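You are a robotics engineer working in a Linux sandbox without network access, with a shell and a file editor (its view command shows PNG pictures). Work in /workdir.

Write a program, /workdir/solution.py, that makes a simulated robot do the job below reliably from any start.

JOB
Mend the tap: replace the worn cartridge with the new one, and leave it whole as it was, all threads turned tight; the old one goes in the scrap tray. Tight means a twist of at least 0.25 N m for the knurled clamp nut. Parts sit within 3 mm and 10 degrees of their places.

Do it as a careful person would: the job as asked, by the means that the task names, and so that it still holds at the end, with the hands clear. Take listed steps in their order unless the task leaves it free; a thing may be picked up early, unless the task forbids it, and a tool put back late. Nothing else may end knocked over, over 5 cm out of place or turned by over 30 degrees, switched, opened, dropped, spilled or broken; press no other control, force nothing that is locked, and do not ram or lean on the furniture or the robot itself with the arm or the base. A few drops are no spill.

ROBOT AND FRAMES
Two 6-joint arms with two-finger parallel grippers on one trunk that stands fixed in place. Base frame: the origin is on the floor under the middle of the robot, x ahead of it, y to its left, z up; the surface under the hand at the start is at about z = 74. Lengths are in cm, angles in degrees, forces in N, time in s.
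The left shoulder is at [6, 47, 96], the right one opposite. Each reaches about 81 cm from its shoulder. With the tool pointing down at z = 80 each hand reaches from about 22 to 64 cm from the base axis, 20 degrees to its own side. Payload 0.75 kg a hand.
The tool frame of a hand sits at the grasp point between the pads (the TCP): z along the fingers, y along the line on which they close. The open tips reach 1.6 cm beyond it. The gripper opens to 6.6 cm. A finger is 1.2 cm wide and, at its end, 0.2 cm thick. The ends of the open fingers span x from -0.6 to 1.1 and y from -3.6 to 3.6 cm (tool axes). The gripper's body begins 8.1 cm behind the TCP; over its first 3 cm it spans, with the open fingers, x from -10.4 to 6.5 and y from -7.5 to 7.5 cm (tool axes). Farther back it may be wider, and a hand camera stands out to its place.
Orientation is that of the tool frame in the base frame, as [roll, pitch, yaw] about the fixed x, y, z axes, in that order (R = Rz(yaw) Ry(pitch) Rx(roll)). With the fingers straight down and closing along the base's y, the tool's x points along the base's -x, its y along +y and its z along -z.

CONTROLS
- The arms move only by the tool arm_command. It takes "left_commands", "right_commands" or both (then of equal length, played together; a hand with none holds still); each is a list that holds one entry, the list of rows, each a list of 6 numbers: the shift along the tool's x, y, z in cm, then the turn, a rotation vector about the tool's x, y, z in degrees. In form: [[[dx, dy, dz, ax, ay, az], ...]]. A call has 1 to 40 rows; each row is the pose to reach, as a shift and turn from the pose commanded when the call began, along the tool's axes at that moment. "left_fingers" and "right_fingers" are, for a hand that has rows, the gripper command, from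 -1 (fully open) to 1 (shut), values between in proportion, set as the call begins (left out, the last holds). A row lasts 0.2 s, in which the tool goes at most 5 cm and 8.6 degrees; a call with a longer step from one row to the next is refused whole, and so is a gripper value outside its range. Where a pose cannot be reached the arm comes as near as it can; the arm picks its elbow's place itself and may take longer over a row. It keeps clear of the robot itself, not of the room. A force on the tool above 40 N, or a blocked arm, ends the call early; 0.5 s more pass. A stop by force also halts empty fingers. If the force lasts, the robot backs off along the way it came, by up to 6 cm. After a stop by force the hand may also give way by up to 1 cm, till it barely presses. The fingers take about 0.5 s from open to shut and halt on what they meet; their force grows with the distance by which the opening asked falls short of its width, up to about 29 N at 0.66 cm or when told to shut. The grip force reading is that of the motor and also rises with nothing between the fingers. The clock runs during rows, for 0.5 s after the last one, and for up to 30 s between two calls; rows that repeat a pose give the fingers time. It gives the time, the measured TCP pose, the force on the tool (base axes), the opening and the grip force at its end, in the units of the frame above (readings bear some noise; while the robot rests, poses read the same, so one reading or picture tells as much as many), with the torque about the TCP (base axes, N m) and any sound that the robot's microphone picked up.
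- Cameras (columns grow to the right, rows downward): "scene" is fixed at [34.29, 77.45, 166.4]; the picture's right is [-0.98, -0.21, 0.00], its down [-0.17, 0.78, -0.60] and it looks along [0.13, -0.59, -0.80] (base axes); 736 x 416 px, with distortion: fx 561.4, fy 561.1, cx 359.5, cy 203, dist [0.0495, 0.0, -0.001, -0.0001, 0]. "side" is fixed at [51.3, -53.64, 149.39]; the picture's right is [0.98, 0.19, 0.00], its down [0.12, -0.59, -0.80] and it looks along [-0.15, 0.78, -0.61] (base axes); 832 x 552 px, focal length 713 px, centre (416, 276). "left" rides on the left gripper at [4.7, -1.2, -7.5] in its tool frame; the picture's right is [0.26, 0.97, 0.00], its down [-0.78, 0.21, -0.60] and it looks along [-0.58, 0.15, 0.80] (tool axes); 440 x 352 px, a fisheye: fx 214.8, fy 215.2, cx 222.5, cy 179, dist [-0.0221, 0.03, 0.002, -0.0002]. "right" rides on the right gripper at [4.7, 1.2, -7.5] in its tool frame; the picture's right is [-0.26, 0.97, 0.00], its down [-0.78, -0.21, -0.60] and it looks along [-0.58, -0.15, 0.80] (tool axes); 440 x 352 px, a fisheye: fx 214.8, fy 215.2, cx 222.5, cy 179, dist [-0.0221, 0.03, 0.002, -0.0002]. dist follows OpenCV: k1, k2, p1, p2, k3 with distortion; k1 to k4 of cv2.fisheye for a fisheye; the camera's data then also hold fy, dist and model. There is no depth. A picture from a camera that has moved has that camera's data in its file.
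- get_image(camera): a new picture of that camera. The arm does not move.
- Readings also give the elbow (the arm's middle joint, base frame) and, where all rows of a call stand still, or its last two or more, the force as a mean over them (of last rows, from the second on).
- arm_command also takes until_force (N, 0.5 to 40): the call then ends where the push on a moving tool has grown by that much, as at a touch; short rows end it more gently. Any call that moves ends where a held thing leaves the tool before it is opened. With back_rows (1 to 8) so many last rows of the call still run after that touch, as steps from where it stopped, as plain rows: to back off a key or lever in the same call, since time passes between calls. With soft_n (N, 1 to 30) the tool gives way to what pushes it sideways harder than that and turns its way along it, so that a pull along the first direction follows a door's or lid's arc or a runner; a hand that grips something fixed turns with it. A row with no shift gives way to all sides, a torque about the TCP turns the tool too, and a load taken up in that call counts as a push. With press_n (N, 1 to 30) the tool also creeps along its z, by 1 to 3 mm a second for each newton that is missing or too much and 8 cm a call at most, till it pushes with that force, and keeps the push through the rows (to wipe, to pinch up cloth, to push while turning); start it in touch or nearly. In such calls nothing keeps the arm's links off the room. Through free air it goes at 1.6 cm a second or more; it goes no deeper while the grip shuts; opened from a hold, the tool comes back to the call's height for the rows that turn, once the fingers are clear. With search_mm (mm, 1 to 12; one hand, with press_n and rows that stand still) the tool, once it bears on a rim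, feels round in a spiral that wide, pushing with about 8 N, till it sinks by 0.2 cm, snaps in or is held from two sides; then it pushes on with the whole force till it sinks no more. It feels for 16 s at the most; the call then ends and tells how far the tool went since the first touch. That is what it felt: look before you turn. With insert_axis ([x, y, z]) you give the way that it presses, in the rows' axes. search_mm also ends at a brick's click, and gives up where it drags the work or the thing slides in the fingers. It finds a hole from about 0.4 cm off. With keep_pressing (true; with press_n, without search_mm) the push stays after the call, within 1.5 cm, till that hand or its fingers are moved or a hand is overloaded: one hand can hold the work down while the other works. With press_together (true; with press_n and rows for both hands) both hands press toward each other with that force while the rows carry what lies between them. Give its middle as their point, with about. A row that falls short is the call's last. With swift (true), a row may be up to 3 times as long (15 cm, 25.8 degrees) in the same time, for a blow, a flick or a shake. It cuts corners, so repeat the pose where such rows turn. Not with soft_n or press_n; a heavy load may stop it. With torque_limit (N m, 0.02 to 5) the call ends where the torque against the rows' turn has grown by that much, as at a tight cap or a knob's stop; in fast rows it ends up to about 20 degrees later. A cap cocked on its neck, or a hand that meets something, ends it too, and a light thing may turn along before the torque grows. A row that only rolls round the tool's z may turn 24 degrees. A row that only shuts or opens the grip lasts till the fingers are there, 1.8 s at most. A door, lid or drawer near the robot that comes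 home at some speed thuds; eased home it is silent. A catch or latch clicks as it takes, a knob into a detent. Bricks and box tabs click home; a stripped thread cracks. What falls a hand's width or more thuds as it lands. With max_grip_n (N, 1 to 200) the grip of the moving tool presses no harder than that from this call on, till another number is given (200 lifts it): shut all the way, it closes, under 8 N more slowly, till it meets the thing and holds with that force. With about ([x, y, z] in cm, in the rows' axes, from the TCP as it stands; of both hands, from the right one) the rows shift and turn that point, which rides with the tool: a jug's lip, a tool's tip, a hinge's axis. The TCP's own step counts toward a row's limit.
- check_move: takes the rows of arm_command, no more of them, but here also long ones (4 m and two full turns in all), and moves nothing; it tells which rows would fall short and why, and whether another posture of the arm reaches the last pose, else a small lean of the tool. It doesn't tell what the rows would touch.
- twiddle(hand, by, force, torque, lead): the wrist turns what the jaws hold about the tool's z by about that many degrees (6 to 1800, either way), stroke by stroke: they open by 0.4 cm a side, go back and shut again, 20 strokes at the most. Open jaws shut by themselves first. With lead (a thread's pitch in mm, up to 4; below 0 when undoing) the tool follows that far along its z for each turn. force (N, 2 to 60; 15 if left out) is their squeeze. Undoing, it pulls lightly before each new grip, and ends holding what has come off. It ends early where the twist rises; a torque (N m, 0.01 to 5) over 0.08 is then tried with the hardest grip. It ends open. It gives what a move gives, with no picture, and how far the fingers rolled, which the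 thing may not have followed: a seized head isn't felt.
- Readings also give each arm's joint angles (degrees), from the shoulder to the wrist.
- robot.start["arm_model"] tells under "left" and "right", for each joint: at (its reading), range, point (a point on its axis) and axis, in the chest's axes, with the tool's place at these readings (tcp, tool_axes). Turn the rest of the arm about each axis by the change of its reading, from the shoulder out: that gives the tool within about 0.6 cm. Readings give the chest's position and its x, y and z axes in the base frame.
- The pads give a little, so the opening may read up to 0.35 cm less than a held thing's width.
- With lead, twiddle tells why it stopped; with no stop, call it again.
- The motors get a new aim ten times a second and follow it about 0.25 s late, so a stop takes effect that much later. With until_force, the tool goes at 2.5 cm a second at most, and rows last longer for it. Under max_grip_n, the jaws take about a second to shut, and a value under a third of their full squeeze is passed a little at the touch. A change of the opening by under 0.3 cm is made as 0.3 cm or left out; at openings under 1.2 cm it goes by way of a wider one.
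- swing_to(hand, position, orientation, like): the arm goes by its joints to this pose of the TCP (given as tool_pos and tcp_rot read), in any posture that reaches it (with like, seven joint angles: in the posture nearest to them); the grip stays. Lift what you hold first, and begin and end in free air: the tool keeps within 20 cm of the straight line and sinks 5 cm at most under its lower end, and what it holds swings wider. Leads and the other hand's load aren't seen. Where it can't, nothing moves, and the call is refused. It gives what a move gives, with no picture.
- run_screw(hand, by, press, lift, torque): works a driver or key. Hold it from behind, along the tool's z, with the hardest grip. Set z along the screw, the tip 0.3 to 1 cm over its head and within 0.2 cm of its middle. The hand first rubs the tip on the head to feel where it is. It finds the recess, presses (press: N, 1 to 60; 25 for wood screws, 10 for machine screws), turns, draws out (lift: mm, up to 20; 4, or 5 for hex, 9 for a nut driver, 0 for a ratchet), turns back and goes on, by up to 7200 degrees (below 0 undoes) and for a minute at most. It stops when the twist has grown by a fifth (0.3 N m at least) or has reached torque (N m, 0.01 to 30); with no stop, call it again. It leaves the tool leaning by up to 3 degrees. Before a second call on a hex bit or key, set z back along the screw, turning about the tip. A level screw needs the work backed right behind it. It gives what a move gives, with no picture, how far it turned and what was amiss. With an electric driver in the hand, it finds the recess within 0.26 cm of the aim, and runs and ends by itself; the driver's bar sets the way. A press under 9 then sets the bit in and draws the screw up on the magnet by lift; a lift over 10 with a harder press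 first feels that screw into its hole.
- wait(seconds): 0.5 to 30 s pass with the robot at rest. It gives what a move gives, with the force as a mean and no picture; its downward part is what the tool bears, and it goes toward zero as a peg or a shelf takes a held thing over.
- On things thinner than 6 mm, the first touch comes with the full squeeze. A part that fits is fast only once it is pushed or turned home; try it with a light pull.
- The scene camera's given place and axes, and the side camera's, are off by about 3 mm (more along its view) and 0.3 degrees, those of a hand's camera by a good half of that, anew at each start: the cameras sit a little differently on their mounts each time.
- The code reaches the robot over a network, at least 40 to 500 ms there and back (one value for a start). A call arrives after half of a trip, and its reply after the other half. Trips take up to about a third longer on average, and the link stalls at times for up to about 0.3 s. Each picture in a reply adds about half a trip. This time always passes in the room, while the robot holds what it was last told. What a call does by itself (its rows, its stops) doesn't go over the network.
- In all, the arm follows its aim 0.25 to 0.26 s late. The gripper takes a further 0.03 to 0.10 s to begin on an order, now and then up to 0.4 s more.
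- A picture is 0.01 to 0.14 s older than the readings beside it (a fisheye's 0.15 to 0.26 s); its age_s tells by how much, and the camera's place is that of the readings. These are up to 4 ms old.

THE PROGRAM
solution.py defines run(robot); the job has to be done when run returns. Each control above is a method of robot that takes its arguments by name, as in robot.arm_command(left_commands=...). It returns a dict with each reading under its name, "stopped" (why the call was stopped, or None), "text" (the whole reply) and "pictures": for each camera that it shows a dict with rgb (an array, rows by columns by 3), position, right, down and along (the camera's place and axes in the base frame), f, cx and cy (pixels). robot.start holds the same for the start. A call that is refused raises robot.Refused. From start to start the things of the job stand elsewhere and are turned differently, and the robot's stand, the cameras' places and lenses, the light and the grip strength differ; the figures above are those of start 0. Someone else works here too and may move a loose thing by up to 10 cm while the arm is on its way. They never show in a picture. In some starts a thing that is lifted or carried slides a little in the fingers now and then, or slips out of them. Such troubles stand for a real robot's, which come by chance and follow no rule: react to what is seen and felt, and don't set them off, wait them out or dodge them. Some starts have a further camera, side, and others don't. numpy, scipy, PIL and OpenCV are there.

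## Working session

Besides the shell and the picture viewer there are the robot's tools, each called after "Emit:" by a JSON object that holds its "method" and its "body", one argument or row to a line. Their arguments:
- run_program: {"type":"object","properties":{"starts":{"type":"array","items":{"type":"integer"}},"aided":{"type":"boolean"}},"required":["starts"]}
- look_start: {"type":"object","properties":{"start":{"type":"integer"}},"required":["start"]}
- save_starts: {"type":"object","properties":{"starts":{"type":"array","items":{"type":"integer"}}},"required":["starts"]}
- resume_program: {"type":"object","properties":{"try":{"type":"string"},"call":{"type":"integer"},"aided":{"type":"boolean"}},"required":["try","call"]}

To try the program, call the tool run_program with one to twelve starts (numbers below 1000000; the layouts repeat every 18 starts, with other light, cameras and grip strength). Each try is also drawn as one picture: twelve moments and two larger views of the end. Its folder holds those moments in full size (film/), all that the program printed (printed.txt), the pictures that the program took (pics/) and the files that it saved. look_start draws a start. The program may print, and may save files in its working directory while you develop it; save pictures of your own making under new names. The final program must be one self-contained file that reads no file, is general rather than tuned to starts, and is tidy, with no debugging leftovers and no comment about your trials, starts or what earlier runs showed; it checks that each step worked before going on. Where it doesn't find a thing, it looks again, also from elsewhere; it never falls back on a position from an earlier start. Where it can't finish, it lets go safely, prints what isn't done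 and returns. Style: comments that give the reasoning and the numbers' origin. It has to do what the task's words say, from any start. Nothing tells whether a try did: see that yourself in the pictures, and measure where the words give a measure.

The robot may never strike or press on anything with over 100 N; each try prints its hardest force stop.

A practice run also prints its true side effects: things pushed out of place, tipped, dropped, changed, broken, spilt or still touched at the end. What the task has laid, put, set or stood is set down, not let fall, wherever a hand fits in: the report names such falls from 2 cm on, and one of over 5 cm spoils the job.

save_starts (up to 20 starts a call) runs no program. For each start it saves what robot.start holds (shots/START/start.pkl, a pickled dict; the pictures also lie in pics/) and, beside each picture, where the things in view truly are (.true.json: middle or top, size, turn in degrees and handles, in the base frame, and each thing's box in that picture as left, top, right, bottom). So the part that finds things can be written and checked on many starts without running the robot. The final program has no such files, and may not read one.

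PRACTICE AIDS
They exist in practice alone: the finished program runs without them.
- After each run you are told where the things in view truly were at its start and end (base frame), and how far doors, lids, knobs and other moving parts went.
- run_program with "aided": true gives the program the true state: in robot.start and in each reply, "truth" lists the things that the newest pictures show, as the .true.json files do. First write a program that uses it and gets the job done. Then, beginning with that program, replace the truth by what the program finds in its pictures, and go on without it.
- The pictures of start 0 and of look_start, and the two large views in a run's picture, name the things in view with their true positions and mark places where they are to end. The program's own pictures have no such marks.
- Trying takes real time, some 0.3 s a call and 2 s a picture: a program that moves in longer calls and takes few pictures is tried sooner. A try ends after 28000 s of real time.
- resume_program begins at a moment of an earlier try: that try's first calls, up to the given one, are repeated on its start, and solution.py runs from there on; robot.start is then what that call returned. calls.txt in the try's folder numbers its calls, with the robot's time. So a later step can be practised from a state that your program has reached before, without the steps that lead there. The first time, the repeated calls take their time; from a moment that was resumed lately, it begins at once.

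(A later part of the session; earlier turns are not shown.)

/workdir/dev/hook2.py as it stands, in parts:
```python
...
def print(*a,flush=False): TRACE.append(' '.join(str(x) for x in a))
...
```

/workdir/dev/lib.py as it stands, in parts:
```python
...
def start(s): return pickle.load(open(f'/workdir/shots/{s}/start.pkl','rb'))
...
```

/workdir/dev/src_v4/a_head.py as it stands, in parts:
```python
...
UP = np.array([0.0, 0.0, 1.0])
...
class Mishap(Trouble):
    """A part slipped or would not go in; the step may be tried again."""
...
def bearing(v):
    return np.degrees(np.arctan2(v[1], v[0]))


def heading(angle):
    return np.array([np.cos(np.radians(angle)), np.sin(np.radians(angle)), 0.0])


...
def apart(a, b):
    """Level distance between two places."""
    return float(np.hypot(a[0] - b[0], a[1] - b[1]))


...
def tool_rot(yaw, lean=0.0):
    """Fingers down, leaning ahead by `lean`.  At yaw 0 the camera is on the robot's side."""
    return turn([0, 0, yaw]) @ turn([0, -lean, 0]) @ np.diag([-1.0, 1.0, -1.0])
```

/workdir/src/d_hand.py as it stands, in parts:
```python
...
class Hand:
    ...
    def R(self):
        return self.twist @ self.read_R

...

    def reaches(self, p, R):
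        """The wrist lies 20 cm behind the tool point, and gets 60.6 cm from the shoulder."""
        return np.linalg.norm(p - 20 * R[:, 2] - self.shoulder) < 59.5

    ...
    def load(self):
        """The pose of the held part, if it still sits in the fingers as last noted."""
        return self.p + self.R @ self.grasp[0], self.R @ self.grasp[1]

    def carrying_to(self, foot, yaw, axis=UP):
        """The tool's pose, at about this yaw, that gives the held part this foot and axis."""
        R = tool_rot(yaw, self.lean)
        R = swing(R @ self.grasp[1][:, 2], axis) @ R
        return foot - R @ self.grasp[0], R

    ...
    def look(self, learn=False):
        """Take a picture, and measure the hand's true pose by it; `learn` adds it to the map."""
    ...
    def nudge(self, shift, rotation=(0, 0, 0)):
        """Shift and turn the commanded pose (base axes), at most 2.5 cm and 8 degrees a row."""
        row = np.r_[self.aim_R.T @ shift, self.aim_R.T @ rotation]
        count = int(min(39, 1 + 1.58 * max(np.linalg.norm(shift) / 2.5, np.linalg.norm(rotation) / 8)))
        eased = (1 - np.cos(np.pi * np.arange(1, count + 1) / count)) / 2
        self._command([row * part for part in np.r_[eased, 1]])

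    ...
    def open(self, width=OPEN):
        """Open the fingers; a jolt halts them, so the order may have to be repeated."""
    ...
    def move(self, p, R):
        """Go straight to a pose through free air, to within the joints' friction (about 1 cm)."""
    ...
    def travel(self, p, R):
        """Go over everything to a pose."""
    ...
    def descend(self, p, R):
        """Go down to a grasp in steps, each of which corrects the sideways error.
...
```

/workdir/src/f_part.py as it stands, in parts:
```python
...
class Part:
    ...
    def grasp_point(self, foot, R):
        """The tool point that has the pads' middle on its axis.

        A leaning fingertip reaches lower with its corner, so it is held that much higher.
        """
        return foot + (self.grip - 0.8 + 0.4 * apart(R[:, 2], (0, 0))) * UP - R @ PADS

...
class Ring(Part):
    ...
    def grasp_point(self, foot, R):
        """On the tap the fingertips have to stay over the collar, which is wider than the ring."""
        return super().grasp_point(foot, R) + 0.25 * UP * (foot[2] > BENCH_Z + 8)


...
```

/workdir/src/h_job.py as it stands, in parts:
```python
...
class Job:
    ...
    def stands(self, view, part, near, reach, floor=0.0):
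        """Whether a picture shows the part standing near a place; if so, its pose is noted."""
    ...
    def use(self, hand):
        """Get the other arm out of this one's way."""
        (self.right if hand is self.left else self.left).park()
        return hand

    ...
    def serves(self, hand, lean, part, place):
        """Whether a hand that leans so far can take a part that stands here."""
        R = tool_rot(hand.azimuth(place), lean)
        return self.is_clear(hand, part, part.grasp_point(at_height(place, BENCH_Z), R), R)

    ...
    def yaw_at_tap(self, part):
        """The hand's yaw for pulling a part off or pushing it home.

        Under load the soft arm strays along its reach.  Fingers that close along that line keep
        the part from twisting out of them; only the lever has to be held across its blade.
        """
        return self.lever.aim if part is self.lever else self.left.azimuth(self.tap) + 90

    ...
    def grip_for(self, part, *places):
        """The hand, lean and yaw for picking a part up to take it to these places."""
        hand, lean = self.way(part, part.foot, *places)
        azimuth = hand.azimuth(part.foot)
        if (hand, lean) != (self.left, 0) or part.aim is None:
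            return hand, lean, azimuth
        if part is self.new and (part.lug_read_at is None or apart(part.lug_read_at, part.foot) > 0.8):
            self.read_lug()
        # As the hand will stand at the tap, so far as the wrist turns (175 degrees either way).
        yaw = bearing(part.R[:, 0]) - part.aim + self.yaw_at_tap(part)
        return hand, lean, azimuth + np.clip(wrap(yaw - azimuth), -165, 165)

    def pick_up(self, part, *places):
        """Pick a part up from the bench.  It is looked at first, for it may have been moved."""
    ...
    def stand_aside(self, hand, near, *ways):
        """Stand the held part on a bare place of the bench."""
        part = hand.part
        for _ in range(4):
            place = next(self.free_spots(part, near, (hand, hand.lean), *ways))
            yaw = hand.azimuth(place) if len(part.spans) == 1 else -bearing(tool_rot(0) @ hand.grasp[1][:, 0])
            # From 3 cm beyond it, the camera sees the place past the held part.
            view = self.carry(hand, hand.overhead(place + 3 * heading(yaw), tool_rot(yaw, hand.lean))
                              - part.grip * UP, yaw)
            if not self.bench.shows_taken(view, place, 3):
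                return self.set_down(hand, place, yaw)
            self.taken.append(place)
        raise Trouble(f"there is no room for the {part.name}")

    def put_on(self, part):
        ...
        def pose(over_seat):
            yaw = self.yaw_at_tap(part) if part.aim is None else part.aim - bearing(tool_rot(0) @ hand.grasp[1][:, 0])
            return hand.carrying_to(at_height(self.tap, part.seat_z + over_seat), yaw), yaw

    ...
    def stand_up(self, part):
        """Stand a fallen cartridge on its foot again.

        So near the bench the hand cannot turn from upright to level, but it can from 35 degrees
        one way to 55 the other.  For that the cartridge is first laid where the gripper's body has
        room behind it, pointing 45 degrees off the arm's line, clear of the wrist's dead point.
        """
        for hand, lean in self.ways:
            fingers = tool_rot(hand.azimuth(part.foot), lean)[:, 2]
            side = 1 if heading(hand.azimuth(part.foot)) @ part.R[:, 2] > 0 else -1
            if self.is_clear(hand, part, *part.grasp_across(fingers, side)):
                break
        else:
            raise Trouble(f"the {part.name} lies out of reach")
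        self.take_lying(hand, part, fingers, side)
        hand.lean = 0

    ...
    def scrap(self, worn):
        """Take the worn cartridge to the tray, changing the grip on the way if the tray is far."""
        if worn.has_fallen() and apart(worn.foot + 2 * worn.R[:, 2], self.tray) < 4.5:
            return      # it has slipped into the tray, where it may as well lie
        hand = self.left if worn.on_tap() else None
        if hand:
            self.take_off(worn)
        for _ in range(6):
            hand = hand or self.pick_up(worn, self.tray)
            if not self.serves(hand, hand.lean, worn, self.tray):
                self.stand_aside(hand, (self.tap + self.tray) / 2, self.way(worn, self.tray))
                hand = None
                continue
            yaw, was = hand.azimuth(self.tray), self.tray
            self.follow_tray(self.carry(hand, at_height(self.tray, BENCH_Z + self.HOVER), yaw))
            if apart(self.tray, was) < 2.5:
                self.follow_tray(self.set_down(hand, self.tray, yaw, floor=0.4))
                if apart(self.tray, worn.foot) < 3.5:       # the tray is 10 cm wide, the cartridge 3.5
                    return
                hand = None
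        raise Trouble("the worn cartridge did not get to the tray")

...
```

View /workdir/runs/029_start2/film.png

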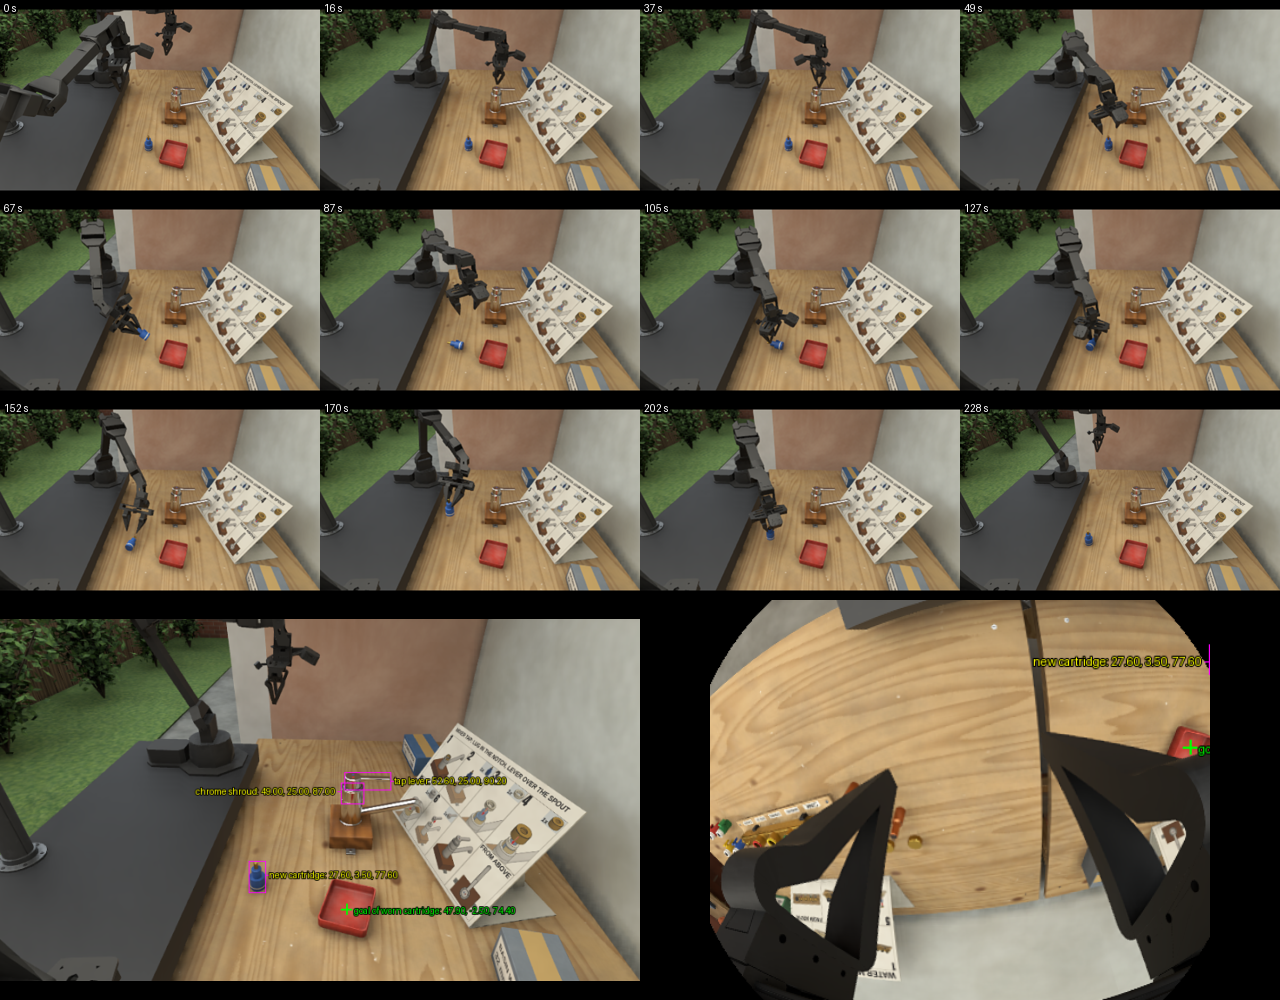

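```bash
cd /workdir && cat > dev/cq.py <<'EOF'
import sys,pickle,glob,numpy as np
from scipy.spatial.transform import Rotation
np.set_printoptions(precision=1, suppress=True, linewidth=220)
run=sorted(glob.glob('/workdir/runs/'+sys.argv[1]+'*'))[-1]
C,W=pickle.load(open(run+'/calls.pkl','rb')); a,b=int(sys.argv[2]),int(sys.argv[3])
for c in C:
    if a<=c['n']<=b:
        print(c['n'],c['side'][0],'r',c['rows'],'p',c['p'],'z',c['R'][:,2].round(2),'q',np.array(c['q'])[[0,1,3,4,5,6]].round(),[l[:230] for l in c['text'].split('\n') if not l.startswith(('left_','right_','chest','time','stops so','get_','pic'))][:2])
EOF
python3 dev/cq.py 029_start0 30 40; python3 dev/cq.py 029_start3 31 40;  python3 dev/cq.py 029_start5 33 40; python3 dev/cq.py 029_start2 58 96
```

```text
30 l r 5 p [35.2 -3.3 82.5] z [ 0.1 -0.2 -1. ] q [59. 46. 64.  3. 57. -4.] ["left joints allow a turn about the tool's z of: [170.0, -170.0]"]
31 l r 12 p [33.   0.2 83.9] z [ 0.5 -0.8 -0.3] q [ 61.  34. 119.   6. -43.  -1.] ["left joints allow a turn about the tool's z of: [100.0, -170.0]"]
32 l r 4 p [33.   0.2 84. ] z [ 0.5 -0.8 -0.3] q [ 61.  34. 119.   5. -44.  -0.] ["left joints allow a turn about the tool's z of: [100.0, -170.0]"]
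33 l r 2 p [33.   0.2 84. ] z [ 0.5 -0.8 -0.3] q [ 61.  34. 119.   5. -44.  -0.] ["left joints allow a turn about the tool's z of: [100.0, -170.0]"]
34 l r 5 p [33.   0.2 87.8] z [ 0.5 -0.8 -0.3] q [ 61.  27. 120.   6. -36.  -1.] ["left joints allow a turn about the tool's z of: [170.0, -170.0]"]
35 l r 7 p [32.8  0.4 96.4] z [ 0.5 -0.8 -0.4] q [ 61.  14. 118.  10. -21.  -6.] ["left joints allow a turn about the tool's z of: [170.0, -180.0]"]
36 l r 12 p [33.4 -0.2 96.5] z [ 0.4 -0.7 -0.5] q [ 60.  13. 111.  27.  -3. -24.] ["left hand out of reach, approached as far as the arm can: row 4 (row 4: the arm can't take that pose from this posture; short by 0.4 cm and 5.0 degrees)", "left joints allow a turn about the tool's z of: [160.0, -230.0]"]
37 l r 10 p [33.4 -0.3 96.6] z [ 0.4 -0.7 -0.5] q [ 60.  13. 110.  29.  -2. -26.] ["left hand out of reach, approached as far as the arm can: row 2 (row 2: the arm can't take that pose from this posture; short by 0.9 cm and 4.0 degrees)", "left joints allow a turn about the tool's z of: [190.0, -270.0]"]
38 l r 34 p [33.5  0.6 96.5] z [ 0.4 -0.7 -0.5] q [ 60.  12. 111.  34.  -1. -30.] ["left hand out of reach, approached as far as the arm can: row 4 (row 4: the arm can't take that pose from this posture; short by 0.7 cm and 1.0 degrees)", "left joints allow a turn about the tool's z of: [190.0, -340.0]"]
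31 l r 3 p [60.5  7.2 84.7] z [ 0.4 -0.3 -0.9] q [35. 55. 48.  4. 46.  0.] ["left joints allow a turn about the tool's z of: [170.0, -170.0]"]
32 l r 13 p [59.2  8.1 84.2] z [ 0.7 -0.4 -0.6] q [ 37.  45.  78. -29.   7.  44.] ["left hand out of reach, approached as far as the arm can: row 6 (row 6: the arm can't take that pose from this posture; short by 0.5 cm and 5.0 degrees)", "left joints allow a turn about the tool's z of: [230.0, -130.0]"]
33 l r 4 p [59.2  8.  84.4] z [ 0.7 -0.4 -0.6] q [ 37.  44.  79. -29.   6.  43.] ["left joints allow a turn about the tool's z of: [230.0, -130.0]"]
34 l r 2 p [59.2  8.  84.5] z [ 0.7 -0.4 -0.6] q [ 37.  44.  79. -29.   6.  43.] ["left joints allow a turn about the tool's z of: [230.0, -130.0]"]
35 l r 5 p [60.6  6.  88.9] z [ 0.7 -0.4 -0.6] q [ 38.  44.  69. -14.  15.  29.] ["left joints allow a turn about the tool's z of: [200.0, -140.0]"]
36 l r 8 p [60.6  6.  98.9] z [ 0.7 -0.4 -0.6] q [38. 37. 63. -8. 27. 22.] ["left joints allow a turn about the tool's z of: [200.0, -150.0]"]
37 l r 6 p [ 60.2   6.6 100.1] z [ 0.5 -0.4 -0.8] q [36. 46. 37.  2. 59.  3.] ["left joints allow a turn about the tool's z of: [170.0, -170.0]"]
38 l r 8 p [60.8  6.2 90.3] z [ 0.5 -0.4 -0.8] q [36. 49. 50.  3. 44.  2.] ["left joints allow a turn about the tool's z of: [170.0, -170.0]"]
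39 l r 9 p [60.8  6.3 98.7] z [ 0.5 -0.4 -0.8] q [36. 47. 39.  3. 56.  2.] ["left joints allow a turn about the tool's z of: [170.0, -170.0]"]
40 l r 36 p [ 28.1  49.1 104.7] z [ 0.  -0.1 -1. ] q [-10. -26. 118.   5.  88.  -8.] ["left joints allow a turn about the tool's z of: [160.0, -180.0]"]
33 r r 5 p [57.3 -3.6 81.9] z [ 0.4  0.3 -0.9] q [40. 57. 48.  1. 45.  0.] ["right joints allow a turn about the tool's z of: [170.0, -170.0]"]
34 r r 3 p [57.4 -3.5 84.3] z [ 0.4  0.3 -0.9] q [40. 56. 46.  1. 49.  0.] ["right joints allow a turn about the tool's z of: [170.0, -170.0]"]
35 r r 14 p [56.  -4.8 83.8] z [ 0.7  0.4 -0.6] q [ 43.  44.  80. -70.   9.  90.] ["right hand out of reach, approached as far as the arm can: row 7 (row 7: the arm can't take that pose from this posture; short by 0.6 cm and 6.0 degrees)", "right joints allow a turn about the tool's z of: [90.0, -270.0]"]
36 r r 4 p [56.  -4.7 84. ] z [ 0.7  0.4 -0.6] q [ 43.  44.  81. -71.   9.  91.] ["right joints allow a turn about the tool's z of: [90.0, -270.0]"]
37 r r 2 p [56.  -4.7 84. ] z [ 0.7  0.4 -0.6] q [ 43.  44.  81. -71.   9.  91.] ["right joints allow a turn about the tool's z of: [90.0, -270.0]"]
38 r r 5 p [56.5 -2.6 87.6] z [ 0.7  0.4 -0.6] q [ 44.  44.  73. -36.  15.  56.] ["right joints allow a turn about the tool's z of: [120.0, -230.0]"]
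39 r r 9 p [56.5 -2.7 98.8] z [ 0.7  0.4 -0.6] q [ 44.  35.  68. -21.  26.  40.] ["right joints allow a turn about the tool's z of: [130.0, -210.0]"]
40 r r 7 p [ 57.3  -3.  100.1] z [ 0.4  0.4 -0.8] q [40. 48. 32.  0. 64.  1.] ["right joints allow a turn about the tool's z of: [170.0, -170.0]"]
58 l r 5 p [29.5  1.8 80.3] z [-0.1 -0.  -1. ] q [61. 42. 75.  4. 63. 47.] ["left joints allow a turn about the tool's z of: [220.0, -120.0]"]
59 l r 11 p [29.6  1.9 96.4] z [-0.1 -0.  -1. ] q [61. 34. 59.  3. 89. 49.] ["left joints allow a turn about the tool's z of: [220.0, -120.0]"]
60 l r 20 p [29.4  3.1 95.5] z [-0.1 -0.  -1. ] q [ 61.  29.  68.   3.  83. -44.] ["left joints allow a turn about the tool's z of: [130.0, -210.0]"]
61 l r 12 p [29.6  2.9 79.8] z [-0.  -0.1 -1. ] q [ 61.  40.  82.   4.  57. -46.] ["left joints allow a turn about the tool's z of: [130.0, -220.0]"]
62 l r 16 p [29.6  2.9 77.1] z [-0.  -0.1 -1. ] q [ 60.  42.  82.   4.  53. -46.] ["left joints allow a turn about the tool's z of: [130.0, -220.0]"]
64 l r 2 p [29.6  2.9 77.1] z [-0.  -0.1 -1. ] q [ 60.  42.  82.   4.  53. -46.] ["left joints allow a turn about the tool's z of: [130.0, -220.0]"]
65 l r 5 p [29.4  3.3 80.9] z [-0. -0. -1.] q [ 60.  38.  82.   4.  59. -46.] ["left joints allow a turn about the tool's z of: [130.0, -220.0]"]
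66 l r 2 p [29.4  3.3 81. ] z [-0. -0. -1.] q [ 60.  38.  82.   4.  59. -46.] ["left joints allow a turn about the tool's z of: [130.0, -220.0]"]
67 l r 11 p [29.2  3.5 96.5] z [-0.1 -0.  -1. ] q [ 60.  28.  68.   4.  84. -44.] ["left joints allow a turn about the tool's z of: [130.0, -220.0]"]
68 l r 10 p [29.3  3.5 96.8] z [-0.1 -0.  -1. ] q [ 60.  28.  67.   4.  84. 130.] ["left joints allow a turn about the tool's z of: [300.0, -40.0]"]
69 l r 9 p [29.8  3.8 95.8] z [-0.2 -0.6 -0.8] q [ 49.  16.  96.  41.  53. 104.] ["left joints allow a turn about the tool's z of: [270.0, -70.0]"]
70 l r 10 p [29.9  3.5 83.6] z [-0.2 -0.6 -0.8] q [ 49.  28. 104.  58.  39.  80.] ["left joints allow a turn about the tool's z of: [250.0, -90.0]"]
72 l r 2 p [30.6  3.9 83.1] z [-0.1 -0.6 -0.8] q [ 49.  29. 105.  56.  36.  84.] ["left joints allow a turn about the tool's z of: [260.0, -90.0]"]
74 l r 2 p [30.6  4.  83. ] z [-0.1 -0.6 -0.8] q [ 49.  28. 105.  56.  36.  85.] ["left joints allow a turn about the tool's z of: [260.0, -90.0]"]
75 l r 3 p [30.7  3.7 82.1] z [-0.1 -0.6 -0.8] q [ 49.  30. 105.  59.  34.  81.] ["left joints allow a turn about the tool's z of: [250.0, -90.0]"]
76 l r 3 p [30.4  3.9 80.2] z [-0.1 -0.6 -0.8] q [ 49.  32. 105.  60.  34.  80.] ["left joints allow a turn about the tool's z of: [250.0, -90.0]"]
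77 l r 2 p [30.6  3.7 79.4] z [-0.1 -0.6 -0.8] q [ 49.  34. 105.  63.  33.  76.] ["left joints allow a turn about the tool's z of: [250.0, -100.0]"]
78 l r 2 p [30.4  3.9 78.5] z [-0.1 -0.6 -0.8] q [ 49.  35. 105.  63.  33.  76.] ["left joints allow a turn about the tool's z of: [250.0, -100.0]"]
79 l r 2 p [30.6  3.9 77.7] z [-0.1 -0.6 -0.8] q [ 49.  36. 105.  65.  33.  74.] ["left joints allow a turn about the tool's z of: [250.0, -100.0]"]
80 l r 2 p [30.8  3.9 77.2] z [-0.1 -0.6 -0.8] q [ 49.  37. 105.  67.  32.  72.] ["left joints allow a turn about the tool's z of: [240.0, -100.0]"]
81 l r 2 p [30.8  3.9 77.2] z [-0.1 -0.6 -0.8] q [ 49.  37. 105.  67.  32.  72.] ["left joints allow a turn about the tool's z of: [240.0, -100.0]"]
82 l r 5 p [30.7  4.1 80.9] z [-0.1 -0.6 -0.8] q [ 49.  31. 105.  58.  34.  82.] ["left joints allow a turn about the tool's z of: [260.0, -90.0]"]
83 l r 12 p [30.5  4.4 96.8] z [-0.1 -0.6 -0.8] q [ 49.  15.  96.  37.  53. 111.] ["left joints allow a turn about the tool's z of: [280.0, -60.0]"]
84 l r 11 p [30.5  4.4 97.1] z [-0.1 -0.6 -0.8] q [ 49.  15.  95.  36.  54. -82.] ["left joints allow a turn about the tool's z of: [90.0, -250.0]"]
85 l r 6 p [30.7  4.3 96.8] z [-0.2 -0.8 -0.6] q [  43.   14.  108.   71.   50. -105.] ["left joints allow a turn about the tool's z of: [70.0, -280.0]"]
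86 l r 10 p [30.6  4.2 83.2] z [-0.2 -0.8 -0.5] q [  43.   32.  112.   92.   46. -135.] ["left joints allow a turn about the tool's z of: [40.0, -310.0]"]
87 l r 16 p [30.5  4.3 79.5] z [-0.2 -0.8 -0.5] q [  43.   38.  111.   96.   46. -142.] ["left joints allow a turn about the tool's z of: [30.0, -310.0]"]
89 l r 2 p [30.4  4.3 79.7] z [-0.2 -0.8 -0.5] q [  43.   38.  111.   97.   47. -142.] ["left joints allow a turn about the tool's z of: [30.0, -310.0]"]
90 l r 6 p [30.5  4.2 86.1] z [-0.2 -0.8 -0.5] q [  43.   28.  112.   87.   46. -128.] ["left joints allow a turn about the tool's z of: [40.0, -300.0]"]
91 l r 9 p [30.4  4.5 96.9] z [-0.2 -0.8 -0.6] q [  43.   14.  108.   71.   50. -104.] ["left joints allow a turn about the tool's z of: [70.0, -270.0]"]
92 l r 15 p [30.6  3.7 97.2] z [-0. -0. -1.] q [60. 28. 67.  2. 83.  2.] ["left joints allow a turn about the tool's z of: [170.0, -170.0]"]
93 l r 8 p [30.7  3.4 87.1] z [-0.  -0.1 -1. ] q [60. 33. 78.  2. 67.  2.] ["left joints allow a turn about the tool's z of: [170.0, -170.0]"]
95 l r 3 p [28.6  3.3 85.7] z [-0.1 -0.1 -1. ] q [61. 32. 83.  5. 62. -0.] ["left joints allow a turn about the tool's z of: [170.0, -170.0]"]
```

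```bash
cd /workdir && python3 - <<'EOF'
import pickle,glob,numpy as np
for run in sorted(glob.glob('runs/02[5-8]*')):
    try: C,W=pickle.load(open(run+'/calls.pkl','rb'))
    except: continue
    c=min(C,key=lambda c:abs(c['q'][5])); m=max(C,key=lambda c:c['q'][5]); j6=max(abs(c['q'][6]) for c in C)
    oor=[(c['n'],[l for l in c['text'].split('\n') if 'out of reach' in l][0][-75:]) for c in C if 'out of reach' in c['text']]
    print(run[5:],c['side'],'minpitch %.0f j4 %.0f lean %.0f'%(c['q'][5],c['q'][4],np.degrees(np.arccos(-c['R'][2,2]))),'maxpitch %.0f j6max %.0f'%(m['q'][5],j6),oor[:3])
EOF
```

```text
025_start3 left minpitch 24 j4 9 lean 4 maxpitch 97 j6max 161 []
025_start5 left minpitch 23 j4 -4 lean 3 maxpitch 101 j6max 161 []
025_start8 right minpitch 6 j4 -7 lean 42 maxpitch 102 j6max 161 []
026_start19 left minpitch 28 j4 -2 lean 2 maxpitch 100 j6max 166 []
026_start21 left minpitch 5 j4 40 lean 35 maxpitch 99 j6max 169 []
026_start23 right minpitch 18 j4 2 lean 34 maxpitch 102 j6max 169 []
026_start29 left minpitch 27 j4 1 lean 1 maxpitch 102 j6max 166 []
027_start20 left minpitch 24 j4 10 lean 5 maxpitch 99 j6max 161 []
027_start22 left minpitch 34 j4 -3 lean 3 maxpitch 105 j6max 161 []
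027_start24 left minpitch 20 j4 0 lean 27 maxpitch 101 j6max 164 []
027_start25 left minpitch 23 j4 -3 lean 2 maxpitch 102 j6max 166 []
027_start27 left minpitch 32 j4 6 lean 3 maxpitch 101 j6max 163 []
027_start28 left minpitch 29 j4 3 lean 2 maxpitch 109 j6max 162 []
027_start30 left minpitch 29 j4 -7 lean 3 maxpitch 101 j6max 160 []
027_start31 left minpitch 22 j4 0 lean 25 maxpitch 104 j6max 165 []
027_start32 left minpitch 2 j4 5 lean 32 maxpitch 103 j6max 162 []
027_start33 left minpitch 15 j4 12 lean 25 maxpitch 102 j6max 163 []
027_start34 left minpitch 21 j4 -3 lean 1 maxpitch 99 j6max 162 []
027_start35 left minpitch 25 j4 11 lean 5 maxpitch 100 j6max 161 []
028_start20 left minpitch 21 j4 8 lean 3 maxpitch 100 j6max 161 []
028_start30 left minpitch 29 j4 -6 lean 3 maxpitch 101 j6max 160 []
028_start32 left minpitch 2 j4 -4 lean 32 maxpitch 100 j6max 162 []
028_start36 left minpitch 23 j4 8 lean 3 maxpitch 98 j6max 162 []
028_start37 left minpitch 27 j4 -3 lean 2 maxpitch 104 j6max 163 []
028_start39 left minpitch 20 j4 10 lean 28 maxpitch 102 j6max 164 []
028_start40 left minpitch 25 j4 -6 lean 3 maxpitch 106 j6max 161 []
028_start41 right minpitch 22 j4 2 lean 33 maxpitch 102 j6max 161 []
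028_start42 left minpitch 26 j4 0 lean 1 maxpitch 101 j6max 164 []
028_start43 left minpitch 21 j4 -2 lean 2 maxpitch 101 j6max 166 []
028_start44 left minpitch 20 j4 -2 lean 3 maxpitch 96 j6max 163 []
028_start45 left minpitch 28 j4 6 lean 3 maxpitch 102 j6max 163 []
```

```bash
cd /workdir && cat > dev/ed.py <<'EOF'
def edit(p,*pairs):
    p='/workdir/src/'+p; s=open(p).read()
    for a,b in pairs:
        assert s.count(a)==1,(p,s.count(a),a)
        s=s.replace(a,b)
    open(p,'w').write(s)
EOF
cd dev && python3 - <<'EOF'
from ed import edit
edit('d_hand.py',('''    def reaches(self, p, R):''','''    def facing(self, place, lean):
        """The yaw for working at a place: along the arm's line, as a rule.

        Near by, a leaning hand would line up with the forearm, which is the wrist's dead point.
        """
        azimuth = self.azimuth(place)
        return azimuth - np.copysign(30, azimuth) * (lean > 20 and apart(place, self.shoulder) < 62)

    def reaches(self, p, R):'''))
edit('h_job.py',
("R = tool_rot(hand.azimuth(place), lean)\n        return self.is_clear","R = tool_rot(hand.facing(place, lean), lean)\n        return self.is_clear"),
("azimuth = hand.azimuth(part.foot)\n","azimuth = hand.facing(part.foot, lean)\n"),
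("yaw = hand.azimuth(place) if len(part.spans) == 1 else -bearing(tool_rot(0) @ hand.grasp[1][:, 0])",
 "yaw = hand.yaw_for(0) if part is self.lever and not hand.lean else hand.facing(place, hand.lean)"),
("yaw = self.yaw_at_tap(part) if part.aim is None else part.aim - bearing(tool_rot(0) @ hand.grasp[1][:, 0])",
 "yaw = self.yaw_at_tap(part) if part.aim is None else hand.yaw_for(part.aim)"),
("yaw, was = hand.azimuth(self.tray), self.tray","yaw, was = hand.facing(self.tray, hand.lean), self.tray"),
("fingers = tool_rot(hand.azimuth(part.foot), lean)[:, 2]","fingers = tool_rot(hand.facing(part.foot, lean), lean)[:, 2]"))
edit('d_hand.py',('''    def carrying_to(self''','''    def yaw_for(self, direction):
        """The yaw at which the held part's x axis has this bearing."""
        return direction - bearing(tool_rot(0) @ self.grasp[1][:, 0])

    def carrying_to(self'''))
EOF
cat > hook4.py <<'EOF'


# practice only: push the new cartridge over on purpose, then let the recovery deal with it
def topple(self,part):
    rng=np.random.default_rng(int(self.robot.start['left_tool_pos'][0]*1000))
    hand,lean,yaw=self.grip_for(part); R=tool_rot(yaw,lean)
    self.use(hand).travel(part.grasp_point(part.foot,R)+6*UP,R); self.stands(hand.look(),part,part.foot,3)
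    d=heading(rng.uniform(90,270) if part.foot[0]>45 else rng.uniform(0,360)); p=part.foot+5.2*UP-R@[0.25,0,1.3]
    hand.open(1.0); hand.move(p-2.5*d+3*UP,R); hand.descend(p-2.5*d,R); hand.nudge(7*d)
    raise Mishap('test push')
def steps(self):
    yield 'survey', self.survey
    done=[]
    def step(part):
        if not done: done.append(1); topple(self,part)
        hand=self.pick_up(part); self.stand_aside(hand,part.foot)
    yield 'test', functools.partial(self.persist,step,self.new)
Job.steps=steps
EOF
./mk.sh hook.py hook2.py hook4.py
```

```text
1811 ../solution.py
```

Emit:
{"method": "run_program", "body": {
  "starts": [0,3,5,8,13,14],
  "aided": true
}}

```text
start 0: the program ran to its end; ended at 134 s after 60 calls; force stops 0; side effects: none; picture: runs/030_start0/film.png
truly, at the start (base frame, cm): new cartridge middle [35.6, -4.1, 77.6], turned 40.0 degrees; chrome shroud middle [49.0, 25.0, 87.0], turned -90.0 degrees; tap lever middle [52.6, 25.0, 90.2], turned -90.0 degrees; mixer scrap top [37.2, 12.4, 74.4], turned -74.0 degrees; scrap tray middle [37.2, 12.4, 75.2], turned -74.0 degrees
truly, at the end (base frame, cm): new cartridge middle [28.6, -2.1, 77.6], turned 59.0 degrees; chrome shroud middle [49.0, 25.0, 87.0], turned -90.0 degrees; tap lever middle [52.6, 25.0, 90.2], turned -90.0 degrees; mixer scrap top [37.2, 12.4, 74.4], turned -74.0 degrees
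test push; trying again
The tap is mended, and the worn cartridge is in the scrap tray.

start 3: the program ran to its end; ended at 121 s after 60 calls; force stops 0; side effects: none; picture: runs/030_start3/film.png
truly, at the start (base frame, cm): new cartridge middle [60.7, 5.8, 77.6], turned 14.0 degrees; chrome shroud middle [49.0, 20.0, 87.0], turned -90.0 degrees; tap lever middle [52.6, 20.0, 90.2], turned -90.0 degrees; mixer scrap top [41.4, -5.4, 74.4], turned -24.0 degrees; scrap tray middle [41.4, -5.4, 75.2], turned -24.0 degrees
truly, at the end (base frame, cm): new cartridge middle [38.2, 6.3, 77.6], turned 59.0 degrees; chrome shroud middle [49.0, 20.0, 87.0], turned -90.0 degrees; tap lever middle [52.6, 20.0, 90.2], turned -90.0 degrees; mixer scrap top [41.4, -5.4, 74.4], turned -24.0 degrees
test push; trying again
The tap is mended, and the worn cartridge is in the scrap tray.

start 5: the program ran to its end; ended at 149 s after 66 calls; force stops 0; side effects: none; picture: runs/030_start5/film.png
truly, at the start (base frame, cm): new cartridge middle [58.1, -3.1, 77.6], turned 28.0 degrees; chrome shroud middle [49.0, 15.0, 87.0], turned -90.0 degrees; tap lever middle [52.6, 15.0, 90.2], turned -90.0 degrees; mixer scrap top [52.5, -20.4, 74.4], turned -103.0 degrees; scrap tray middle [52.5, -20.4, 75.2], turned -103.0 degrees
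truly, at the end (base frame, cm): new cartridge middle [32.5, 19.2, 77.6], turned 49.0 degrees; chrome shroud middle [49.0, 15.0, 87.0], turned -90.0 degrees; tap lever middle [52.6, 15.0, 90.2], turned -90.0 degrees; mixer scrap top [52.5, -20.4, 74.4], turned -103.0 degrees
test push; trying again
Stopped: the right arm did not get through.  Not done: test.

start 8: the program ran to its end; ended at 111 s after 62 calls; force stops 0; side effects: none; picture: runs/030_start8/film.png
truly, at the start (base frame, cm): new cartridge middle [35.1, -2.9, 77.6], turned -114.0 degrees; chrome shroud middle [49.0, 15.0, 87.0], turned -90.0 degrees; tap lever middle [52.6, 15.0, 90.2], turned -90.0 degrees; mixer scrap top [63.5, -9.2, 74.4], turned -120.0 degrees
truly, at the end (base frame, cm): new cartridge middle [37.3, 3.1, 77.6], turned -118.0 degrees; chrome shroud middle [49.0, 15.0, 87.0], turned -90.0 degrees; tap lever middle [52.6, 15.0, 90.2], turned -90.0 degrees; mixer scrap top [63.5, -9.2, 74.4], turned -120.0 degrees
test push; trying again
The tap is mended, and the worn cartridge is in the scrap tray.

start 13: the program ran to its end; ended at 113 s after 62 calls; force stops 0; side effects: none; picture: runs/030_start13/film.png
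truly, at the start (base frame, cm): new cartridge middle [41.4, 0.0, 77.6], turned -100.0 degrees; chrome shroud middle [49.0, 25.0, 87.0], turned -90.0 degrees; tap lever middle [52.6, 25.0, 90.2], turned -90.0 degrees; mixer scrap top [54.1, 2.0, 74.4], turned -145.0 degrees; scrap tray middle [54.1, 2.0, 75.2], turned -145.0 degrees
truly, at the end (base frame, cm): new cartridge middle [43.6, 9.4, 77.6], turned -101.0 degrees; chrome shroud middle [49.0, 25.0, 87.0], turned -90.0 degrees; tap lever middle [52.6, 25.0, 90.2], turned -90.0 degrees; mixer scrap top [58.1, 3.6, 74.4], turned -167.0 degrees
test push; trying again
The tap is mended, and the worn cartridge is in the scrap tray.

start 14: the program ran to its end; ended at 119 s after 64 calls; force stops 0; side effects: none; picture: runs/030_start14/film.png
truly, at the start (base frame, cm): new cartridge middle [42.0, 5.2, 77.6], turned 106.0 degrees; chrome shroud middle [49.0, 20.0, 87.0], turned -90.0 degrees; tap lever middle [52.6, 20.0, 90.2], turned -90.0 degrees; mixer scrap top [56.3, 1.4, 74.4], turned -34.0 degrees; scrap tray middle [56.3, 1.4, 75.2], turned -34.0 degrees
truly, at the end (base frame, cm): new cartridge middle [34.0, 1.9, 77.6], turned 154.0 degrees; chrome shroud middle [49.0, 20.0, 87.0], turned -90.0 degrees; tap lever middle [52.6, 20.0, 90.2], turned -90.0 degrees; mixer scrap top [56.3, 1.4, 74.4], turned -34.0 degrees
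test push; trying again
The tap is mended, and the worn cartridge is in the scrap tray.
```

```bash
cd /workdir && for s in 0 3 5; do echo == $s; tail -n +3 runs/030_start$s/trace.txt | cut -c1-150; done; python3 dev/cq.py 030_start5 17 66 | cut -c1-260 | sed 's/"[a-z]* joints allow[^"]*"//'
```

```text
== 0
    fit 5 new cart q 0.78 [35.05 -4.67 74.03] d [ 0.05 -0.67  0.03] tilt 0.7 yaw 0.0 T [35.6, -4.1] y40 t0 z74.0
test push; trying again
> recover new cartridge n 29 t 68 wall 63
> pick_up new cartridge n 31 t 71 wall 67
    fit 6 new cart q 0.00 [33.62 -4.17 74.  ] d [-1.43  0.49  0.  ] tilt 0.1 yaw 0.0 T [27.3, -8.4] y57 t0 z74.0
    fit 6 new cart q 0.75 [26.71 -8.94 74.01] d [-8.33 -4.28  0.01] tilt 0.5 yaw -0.0 T [27.3, -8.4] y57 t0 z74.0
    fit 7 new cart q 0.62 [26.71 -8.97 73.97] d [-0.   -0.02 -0.03] tilt 0.1 yaw -0.0 T [27.3, -8.4] y57 t0 z74.0
    fit 8 new cart q 0.65 [26.7  -8.93 74.04] d [-0.01  0.04  0.06] tilt 0.5 yaw 0.0 T [27.3, -8.4] y57 t0 z74.0
    grip left 15 calls 8 w 2.05 j6 -1 held [1.27 0.02 5.34] F [ 0.  -0.8  4.3]
> stand_aside new cartridge n 49 t 103 wall 103
    fit 9 new cart q 0.59 [29.5  -4.57 89.75] d [-0.01  0.02  0.07] tilt 1.3 yaw 5.2 T [30.0, -4.1] y62 t1 z89.7
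    fit 9 new cart q 0.65 [29.46 -4.51 89.92] d [-0.05  0.08  0.24] tilt 1.3 yaw 5.2 T [30.0, -4.1] y62 t1 z89.7
> set_down new cartridge n 52 t 108 wall 111
    press 3   5s d [ 0.06 -0.16 -2.59] F [0.2 0.3 6.8] | anchored d [0.   0.01 0.  ] F [ 2.4 -3.1  1.2] foot [28.38 -2.55 74.01] w 2.05
    fit 10 new cart q 0.68 [28.02 -2.77 73.98] d [-0.36 -0.22 -0.02] tilt 0.2 yaw 4.4 T [28.6, -2.1] y59 t0 z74.0
The tap is mended, and the worn cartridge is in the scrap tray.
> leave n 58 t 122 wall 131
wall 140 {'get_image': (12, 13), 'arm_command': (47, 112), 'swing_to': (1, 1)}
== 3
    fit 5 new cart q 0.73 [60.78  6.89 74.01] d [0.28 0.39 0.01] tilt 0.2 yaw 0.0 T [60.7, 5.8] y14 t0 z74.0
test push; trying again
> recover new cartridge n 29 t 63 wall 62
> pick_up new cartridge n 31 t 66 wall 65
    fit 6 new cart q 0.00 [61.88  5.95 73.99] d [ 1.1  -0.94 -0.01] tilt 0.1 yaw -0.0 T [58.2, 0.7] y40 t0 z74.0
    fit 6 new cart q 0.77 [58.29  1.78 74.01] d [-2.49 -5.11  0.01] tilt 0.1 yaw -0.0 T [58.2, 0.7] y40 t0 z74.0
    fit 7 new cart q 0.74 [58.31  1.82 74.02] d [0.02 0.04 0.02] tilt 0.3 yaw -0.0 T [58.2, 0.7] y40 t0 z74.0
    fit 8 new cart q 0.64 [58.22  1.81 74.11] d [-0.09 -0.    0.09] tilt 0.6 yaw 0.0 T [58.2, 0.7] y40 t0 z74.0
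    grip left 33 calls 8 w 2.05 j6 3 held [2.72 0.   4.8 ] F [-3.7  4.4  2.5]
> stand_aside new cartridge n 49 t 93 wall 98
    fit 9 new cart q 0.59 [41.54  6.94 90.18] d [-0.03  0.03  0.1 ] tilt 0.6 yaw 21.4 T [41.4, 5.9] y61 t1 z90.2
    fit 9 new cart q 0.65 [42.04  6.83 90.07] d [ 0.46 -0.09 -0.01] tilt 0.2 yaw 21.4 T [41.4, 5.9] y61 t1 z90.2
> set_down new cartridge n 52 t 99 wall 109
    press 3   5s d [ 0.01 -0.1  -2.58] F [-0.6  1.3  7.1] | anchored d [-0.01  0.    0.01] F [ 1.1 -1.   0.8] foot [38.57  7.75 74.04] w 2.05
    fit 10 new cart q 0.77 [38.43  7.32 74.  ] d [-0.14 -0.43 -0.  ] tilt 0.1 yaw 20.8 T [38.2, 6.3] y59 t0 z74.0
The tap is mended, and the worn cartridge is in the scrap tray.
> leave n 58 t 112 wall 129
wall 138 {'swing_to': (1, 2), 'arm_command': (47, 110), 'get_image': (12, 11)}
== 5
    fit 5 new cart q 0.71 [57.94 -2.78 73.99] d [ 0.19  0.47 -0.01] tilt 0.3 yaw -0.0 T [58.1, -3.1] y28 t0 z74.0
test push; trying again
> recover new cartridge n 30 t 68 wall 64
> pick_up new cartridge n 33 t 73 wall 70
    fit 6 new cart q 0.00 [56.68 -3.57 73.99] d [-1.26 -0.79 -0.01] tilt 0.2 yaw -0.0 T [54.9, 4.8] y25 t0 z74.0
    fit 6 new cart q 0.74 [54.71  5.15 74.01] d [-3.23  7.94  0.01] tilt 0.2 yaw -0.0 T [54.9, 4.8] y25 t0 z74.0
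    fit 7 new cart q 0.63 [54.73  5.22 74.04] d [0.02 0.07 0.04] tilt 0.2 yaw 0.0 T [54.9, 4.8] y25 t0 z74.0
    fit 8 new cart q 0.56 [54.75  5.16 74.08] d [ 0.01 -0.06  0.04] tilt 0.4 yaw -0.0 T [54.9, 4.8] y25 t0 z74.0
    grip right 42 calls 8 w 2.03 j6 -1 held [3.66 0.02 4.38] F [-7.5 -7.1  1.6]
> stand_aside new cartridge n 51 t 98 wall 97
      look 9 right score 0.80 [-0.3   0.55  0.4 ] [-0.36 -0.62  1.13]
    fit 9 new cart q 0.51 [38.52  5.88 93.16] d [0.02 0.04 0.05] tilt 2.4 yaw -16.5 T [38.6, 5.3] y8 t3 z92.7
    fit 9 new cart q 0.53 [38.5   5.89 93.16] d [0.   0.05 0.05] tilt 2.2 yaw -16.5 T [38.6, 5.3] y8 t3 z92.7
> set_down new cartridge n 54 t 103 wall 106
Stopped: the right arm did not get through.  Not done: test.
> leave n 55 t 107 wall 111
> recover new cartridge n 55 t 107 wall 111
> stand_aside new cartridge n 55 t 107 wall 111
    press 3   7s d [ 0.06  0.46 -7.4 ] F [1.1 0.9 2.3] | anchored d [-0.06 -0.13 -0.36] F [ 3.5  8.  -0.1] foot [31.96 19.53 87.14] w 2.03
    press 3   7s d [-0.05 -0.02 -6.32] F [0.1 0.7 0.9] | anchored d [-0.02 -0.18 -0.29] F [ 2.5  7.6 -0.5] foot [31.94 19.4  80.54] w 2.03
    press 3   7s d [ 0.05  0.17 -6.1 ] F [-0.6 -2.1  4.4] | anchored d [ 0.01 -0.01  0.  ] F [3.7 8.2 0.2] foot [32.05 19.72 74.46] w 2.03
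wall 162 {'arm_command': (52, 139), 'swing_to': (3, 4), 'get_image': (11, 8)}
18 l r 8 p [49.  14.5 94.6] z [ 0.  0. -1.] q [38. 39. 53. -1. 87. -5.] []
19 l r 27 p [ 28.   48.8 103.6] z [ 0.  0. -1.] q [ -5. -28. 121.   0.  85.  -7.] []
20 r r 36 p [57.6 -3.4 96.8] z [ 0.4  0.3 -0.8] q [40. 50. 35.  0. 62.  0.] []
21 r r 8 p [57.8 -3.2 87.2] z [ 0.4  0.4 -0.8] q [40. 52. 49.  0. 45.  0.] []
23 r r 2 p [57.7 -3.3 86.7] z [ 0.4  0.4 -0.8] q [40. 52. 50.  0. 44.  0.] []
24 r r 4 p [58.8 -5.5 84.6] z [ 0.4  0.4 -0.8] q [38. 52. 54.  2. 41. -3.] []
25 r r 2 p [58.6 -5.5 83.3] z [ 0.4  0.3 -0.8] q [38. 54. 54.  2. 41. -3.] []
26 r r 2 p [58.6 -5.7 82.2] z [ 0.4  0.3 -0.8] q [38. 54. 54.  3. 40. -3.] []
27 r r 2 p [58.5 -5.8 80.9] z [ 0.4  0.3 -0.9] q [38. 56. 54.  3. 39. -3.] []
28 r r 2 p [58.8 -5.6 80.6] z [ 0.4  0.3 -0.8] q [38. 56. 54.  3. 38. -3.] []
29 r r 2 p [58.7 -5.8 80.1] z [ 0.4  0.3 -0.8] q [38. 56. 55.  3. 37. -3.] []
30 r r 6 p [56.3  0.3 79.7] z [ 0.4  0.3 -0.8] q [44. 63. 41. -2. 44.  6.] []
31 r r 2 p [56.4  0.1 79.7] z [ 0.4  0.3 -0.8] q [44. 63. 41. -2. 44.  6.] []
32 r r 5 p [55.8  0.1 82.1] z [ 0.4  0.3 -0.9] q [44. 62. 39. -2. 50.  6.] []
33 r r 3 p [55.9  0.2 84.9] z [ 0.4  0.3 -0.9] q [44. 60. 36. -2. 54.  6.] []
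34 r r 8 p [54.5 -1.1 95.2] z [ 0.4  0.3 -0.9] q [44. 53. 31. -2. 68.  5.] []
35 r r 4 p [57.7 -3.3 95.7] z [ 0.4  0.3 -0.8] q [40. 53. 31.  0. 65.  1.] []
36 r r 8 p [58.1 -2.9 87. ] z [ 0.4  0.4 -0.8] q [40. 54. 45.  1. 48.  0.] []
38 r r 9 p [57.7 -3.2 95.7] z [ 0.4  0.3 -0.8] q [40. 52. 32.  1. 64.  0.] []
39 r r 7 p [54.3  4.4 96.6] z [ 0.5  0.5 -0.8] q [47. 53. 33.  0. 53.  1.] []
40 r r 8 p [54.7  4.8 86.9] z [ 0.5  0.5 -0.7] q [47. 56. 45.  0. 37.  1.] []
42 r r 3 p [54.5  4.7 84.4] z [ 0.4  0.5 -0.8] q [47. 58. 45.  1. 36.  0.] []
43 r r 3 p [54.8  4.5 82.7] z [ 0.4  0.5 -0.8] q [46. 60. 45.  2. 34. -0.] []
44 r r 2 p [55.   4.5 81.9] z [ 0.5  0.5 -0.8] q [46. 61. 46.  1. 32. -0.] []
45 r r 2 p [54.7  4.6 81.2] z [ 0.5  0.5 -0.8] q [46. 61. 46.  1. 31.  0.] []
46 r r 2 p [54.5  4.5 79.8] z [ 0.4  0.5 -0.8] q [47. 62. 46.  1. 31.  0.] []
47 r r 2 p [54.6  4.5 79.5] z [ 0.4  0.5 -0.8] q [47. 63. 45.  1. 31.  0.] []
49 r r 2 p [54.7  4.7 79.5] z [ 0.4  0.5 -0.8] q [47. 63. 45.  1. 31.  0.] []
50 r r 5 p [54.3  4.3 81.7] z [ 0.4  0.5 -0.8] q [47. 61. 45.  1. 36.  0.] []
51 r r 3 p [54.2  4.2 84.5] z [ 0.4  0.5 -0.8] q [47. 58. 44.  1. 39.  0.] []
52 r r 11 p [53.4  3.3 99. ] z [ 0.4  0.5 -0.8] q [46. 48. 37.  1. 55.  0.] []
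53 r r 11 p [38.5  5.  98.4] z [ 0.6  0.3 -0.7] q [ 65.  30.  72. -33.  46.  53.] []
55 r r 11 p [37.1  4.2 85.3] z [ 0.6  0.4 -0.7] q [ 67.  38.  87. -59.  30.  86.] []
56 r r 11 p [37.   4.  98.4] z [ 0.7  0.4 -0.7] q [ 67.  26.  80. -44.  41.  66.] []
57 r r 11 p [ 31.9  18.2 100.1] z [ 0.3  0.7 -0.7] q [69. 47. 39. -3. 48.  2.] []
58 r r 30 p [32.  18.6 92.7] z [ 0.3  0.7 -0.7] q [69. 49. 50. -3. 35.  2.] []
60 r r 30 p [31.9 18.5 86. ] z [ 0.3  0.7 -0.7] q [69. 53. 56. -4. 24.  3.] []
62 r r 30 p [31.9 18.5 79.7] z [ 0.3  0.7 -0.7] q [69. 59. 58. -6. 16.  6.] []
64 r r 2 p [31.9 18.5 79.7] z [ 0.3  0.7 -0.7] q [69. 59. 58. -7. 15.  6.] []
65 r r 12 p [31.9 18.2 95. ] z [ 0.3  0.7 -0.7] q [69. 47. 50. -3. 37.  2.] []
66 r r 40 p [ 27.9 -49.7 103.4] z [-0.  0. -1.] q [ -8. -26. 120.   1.  86.  -7.] []
```

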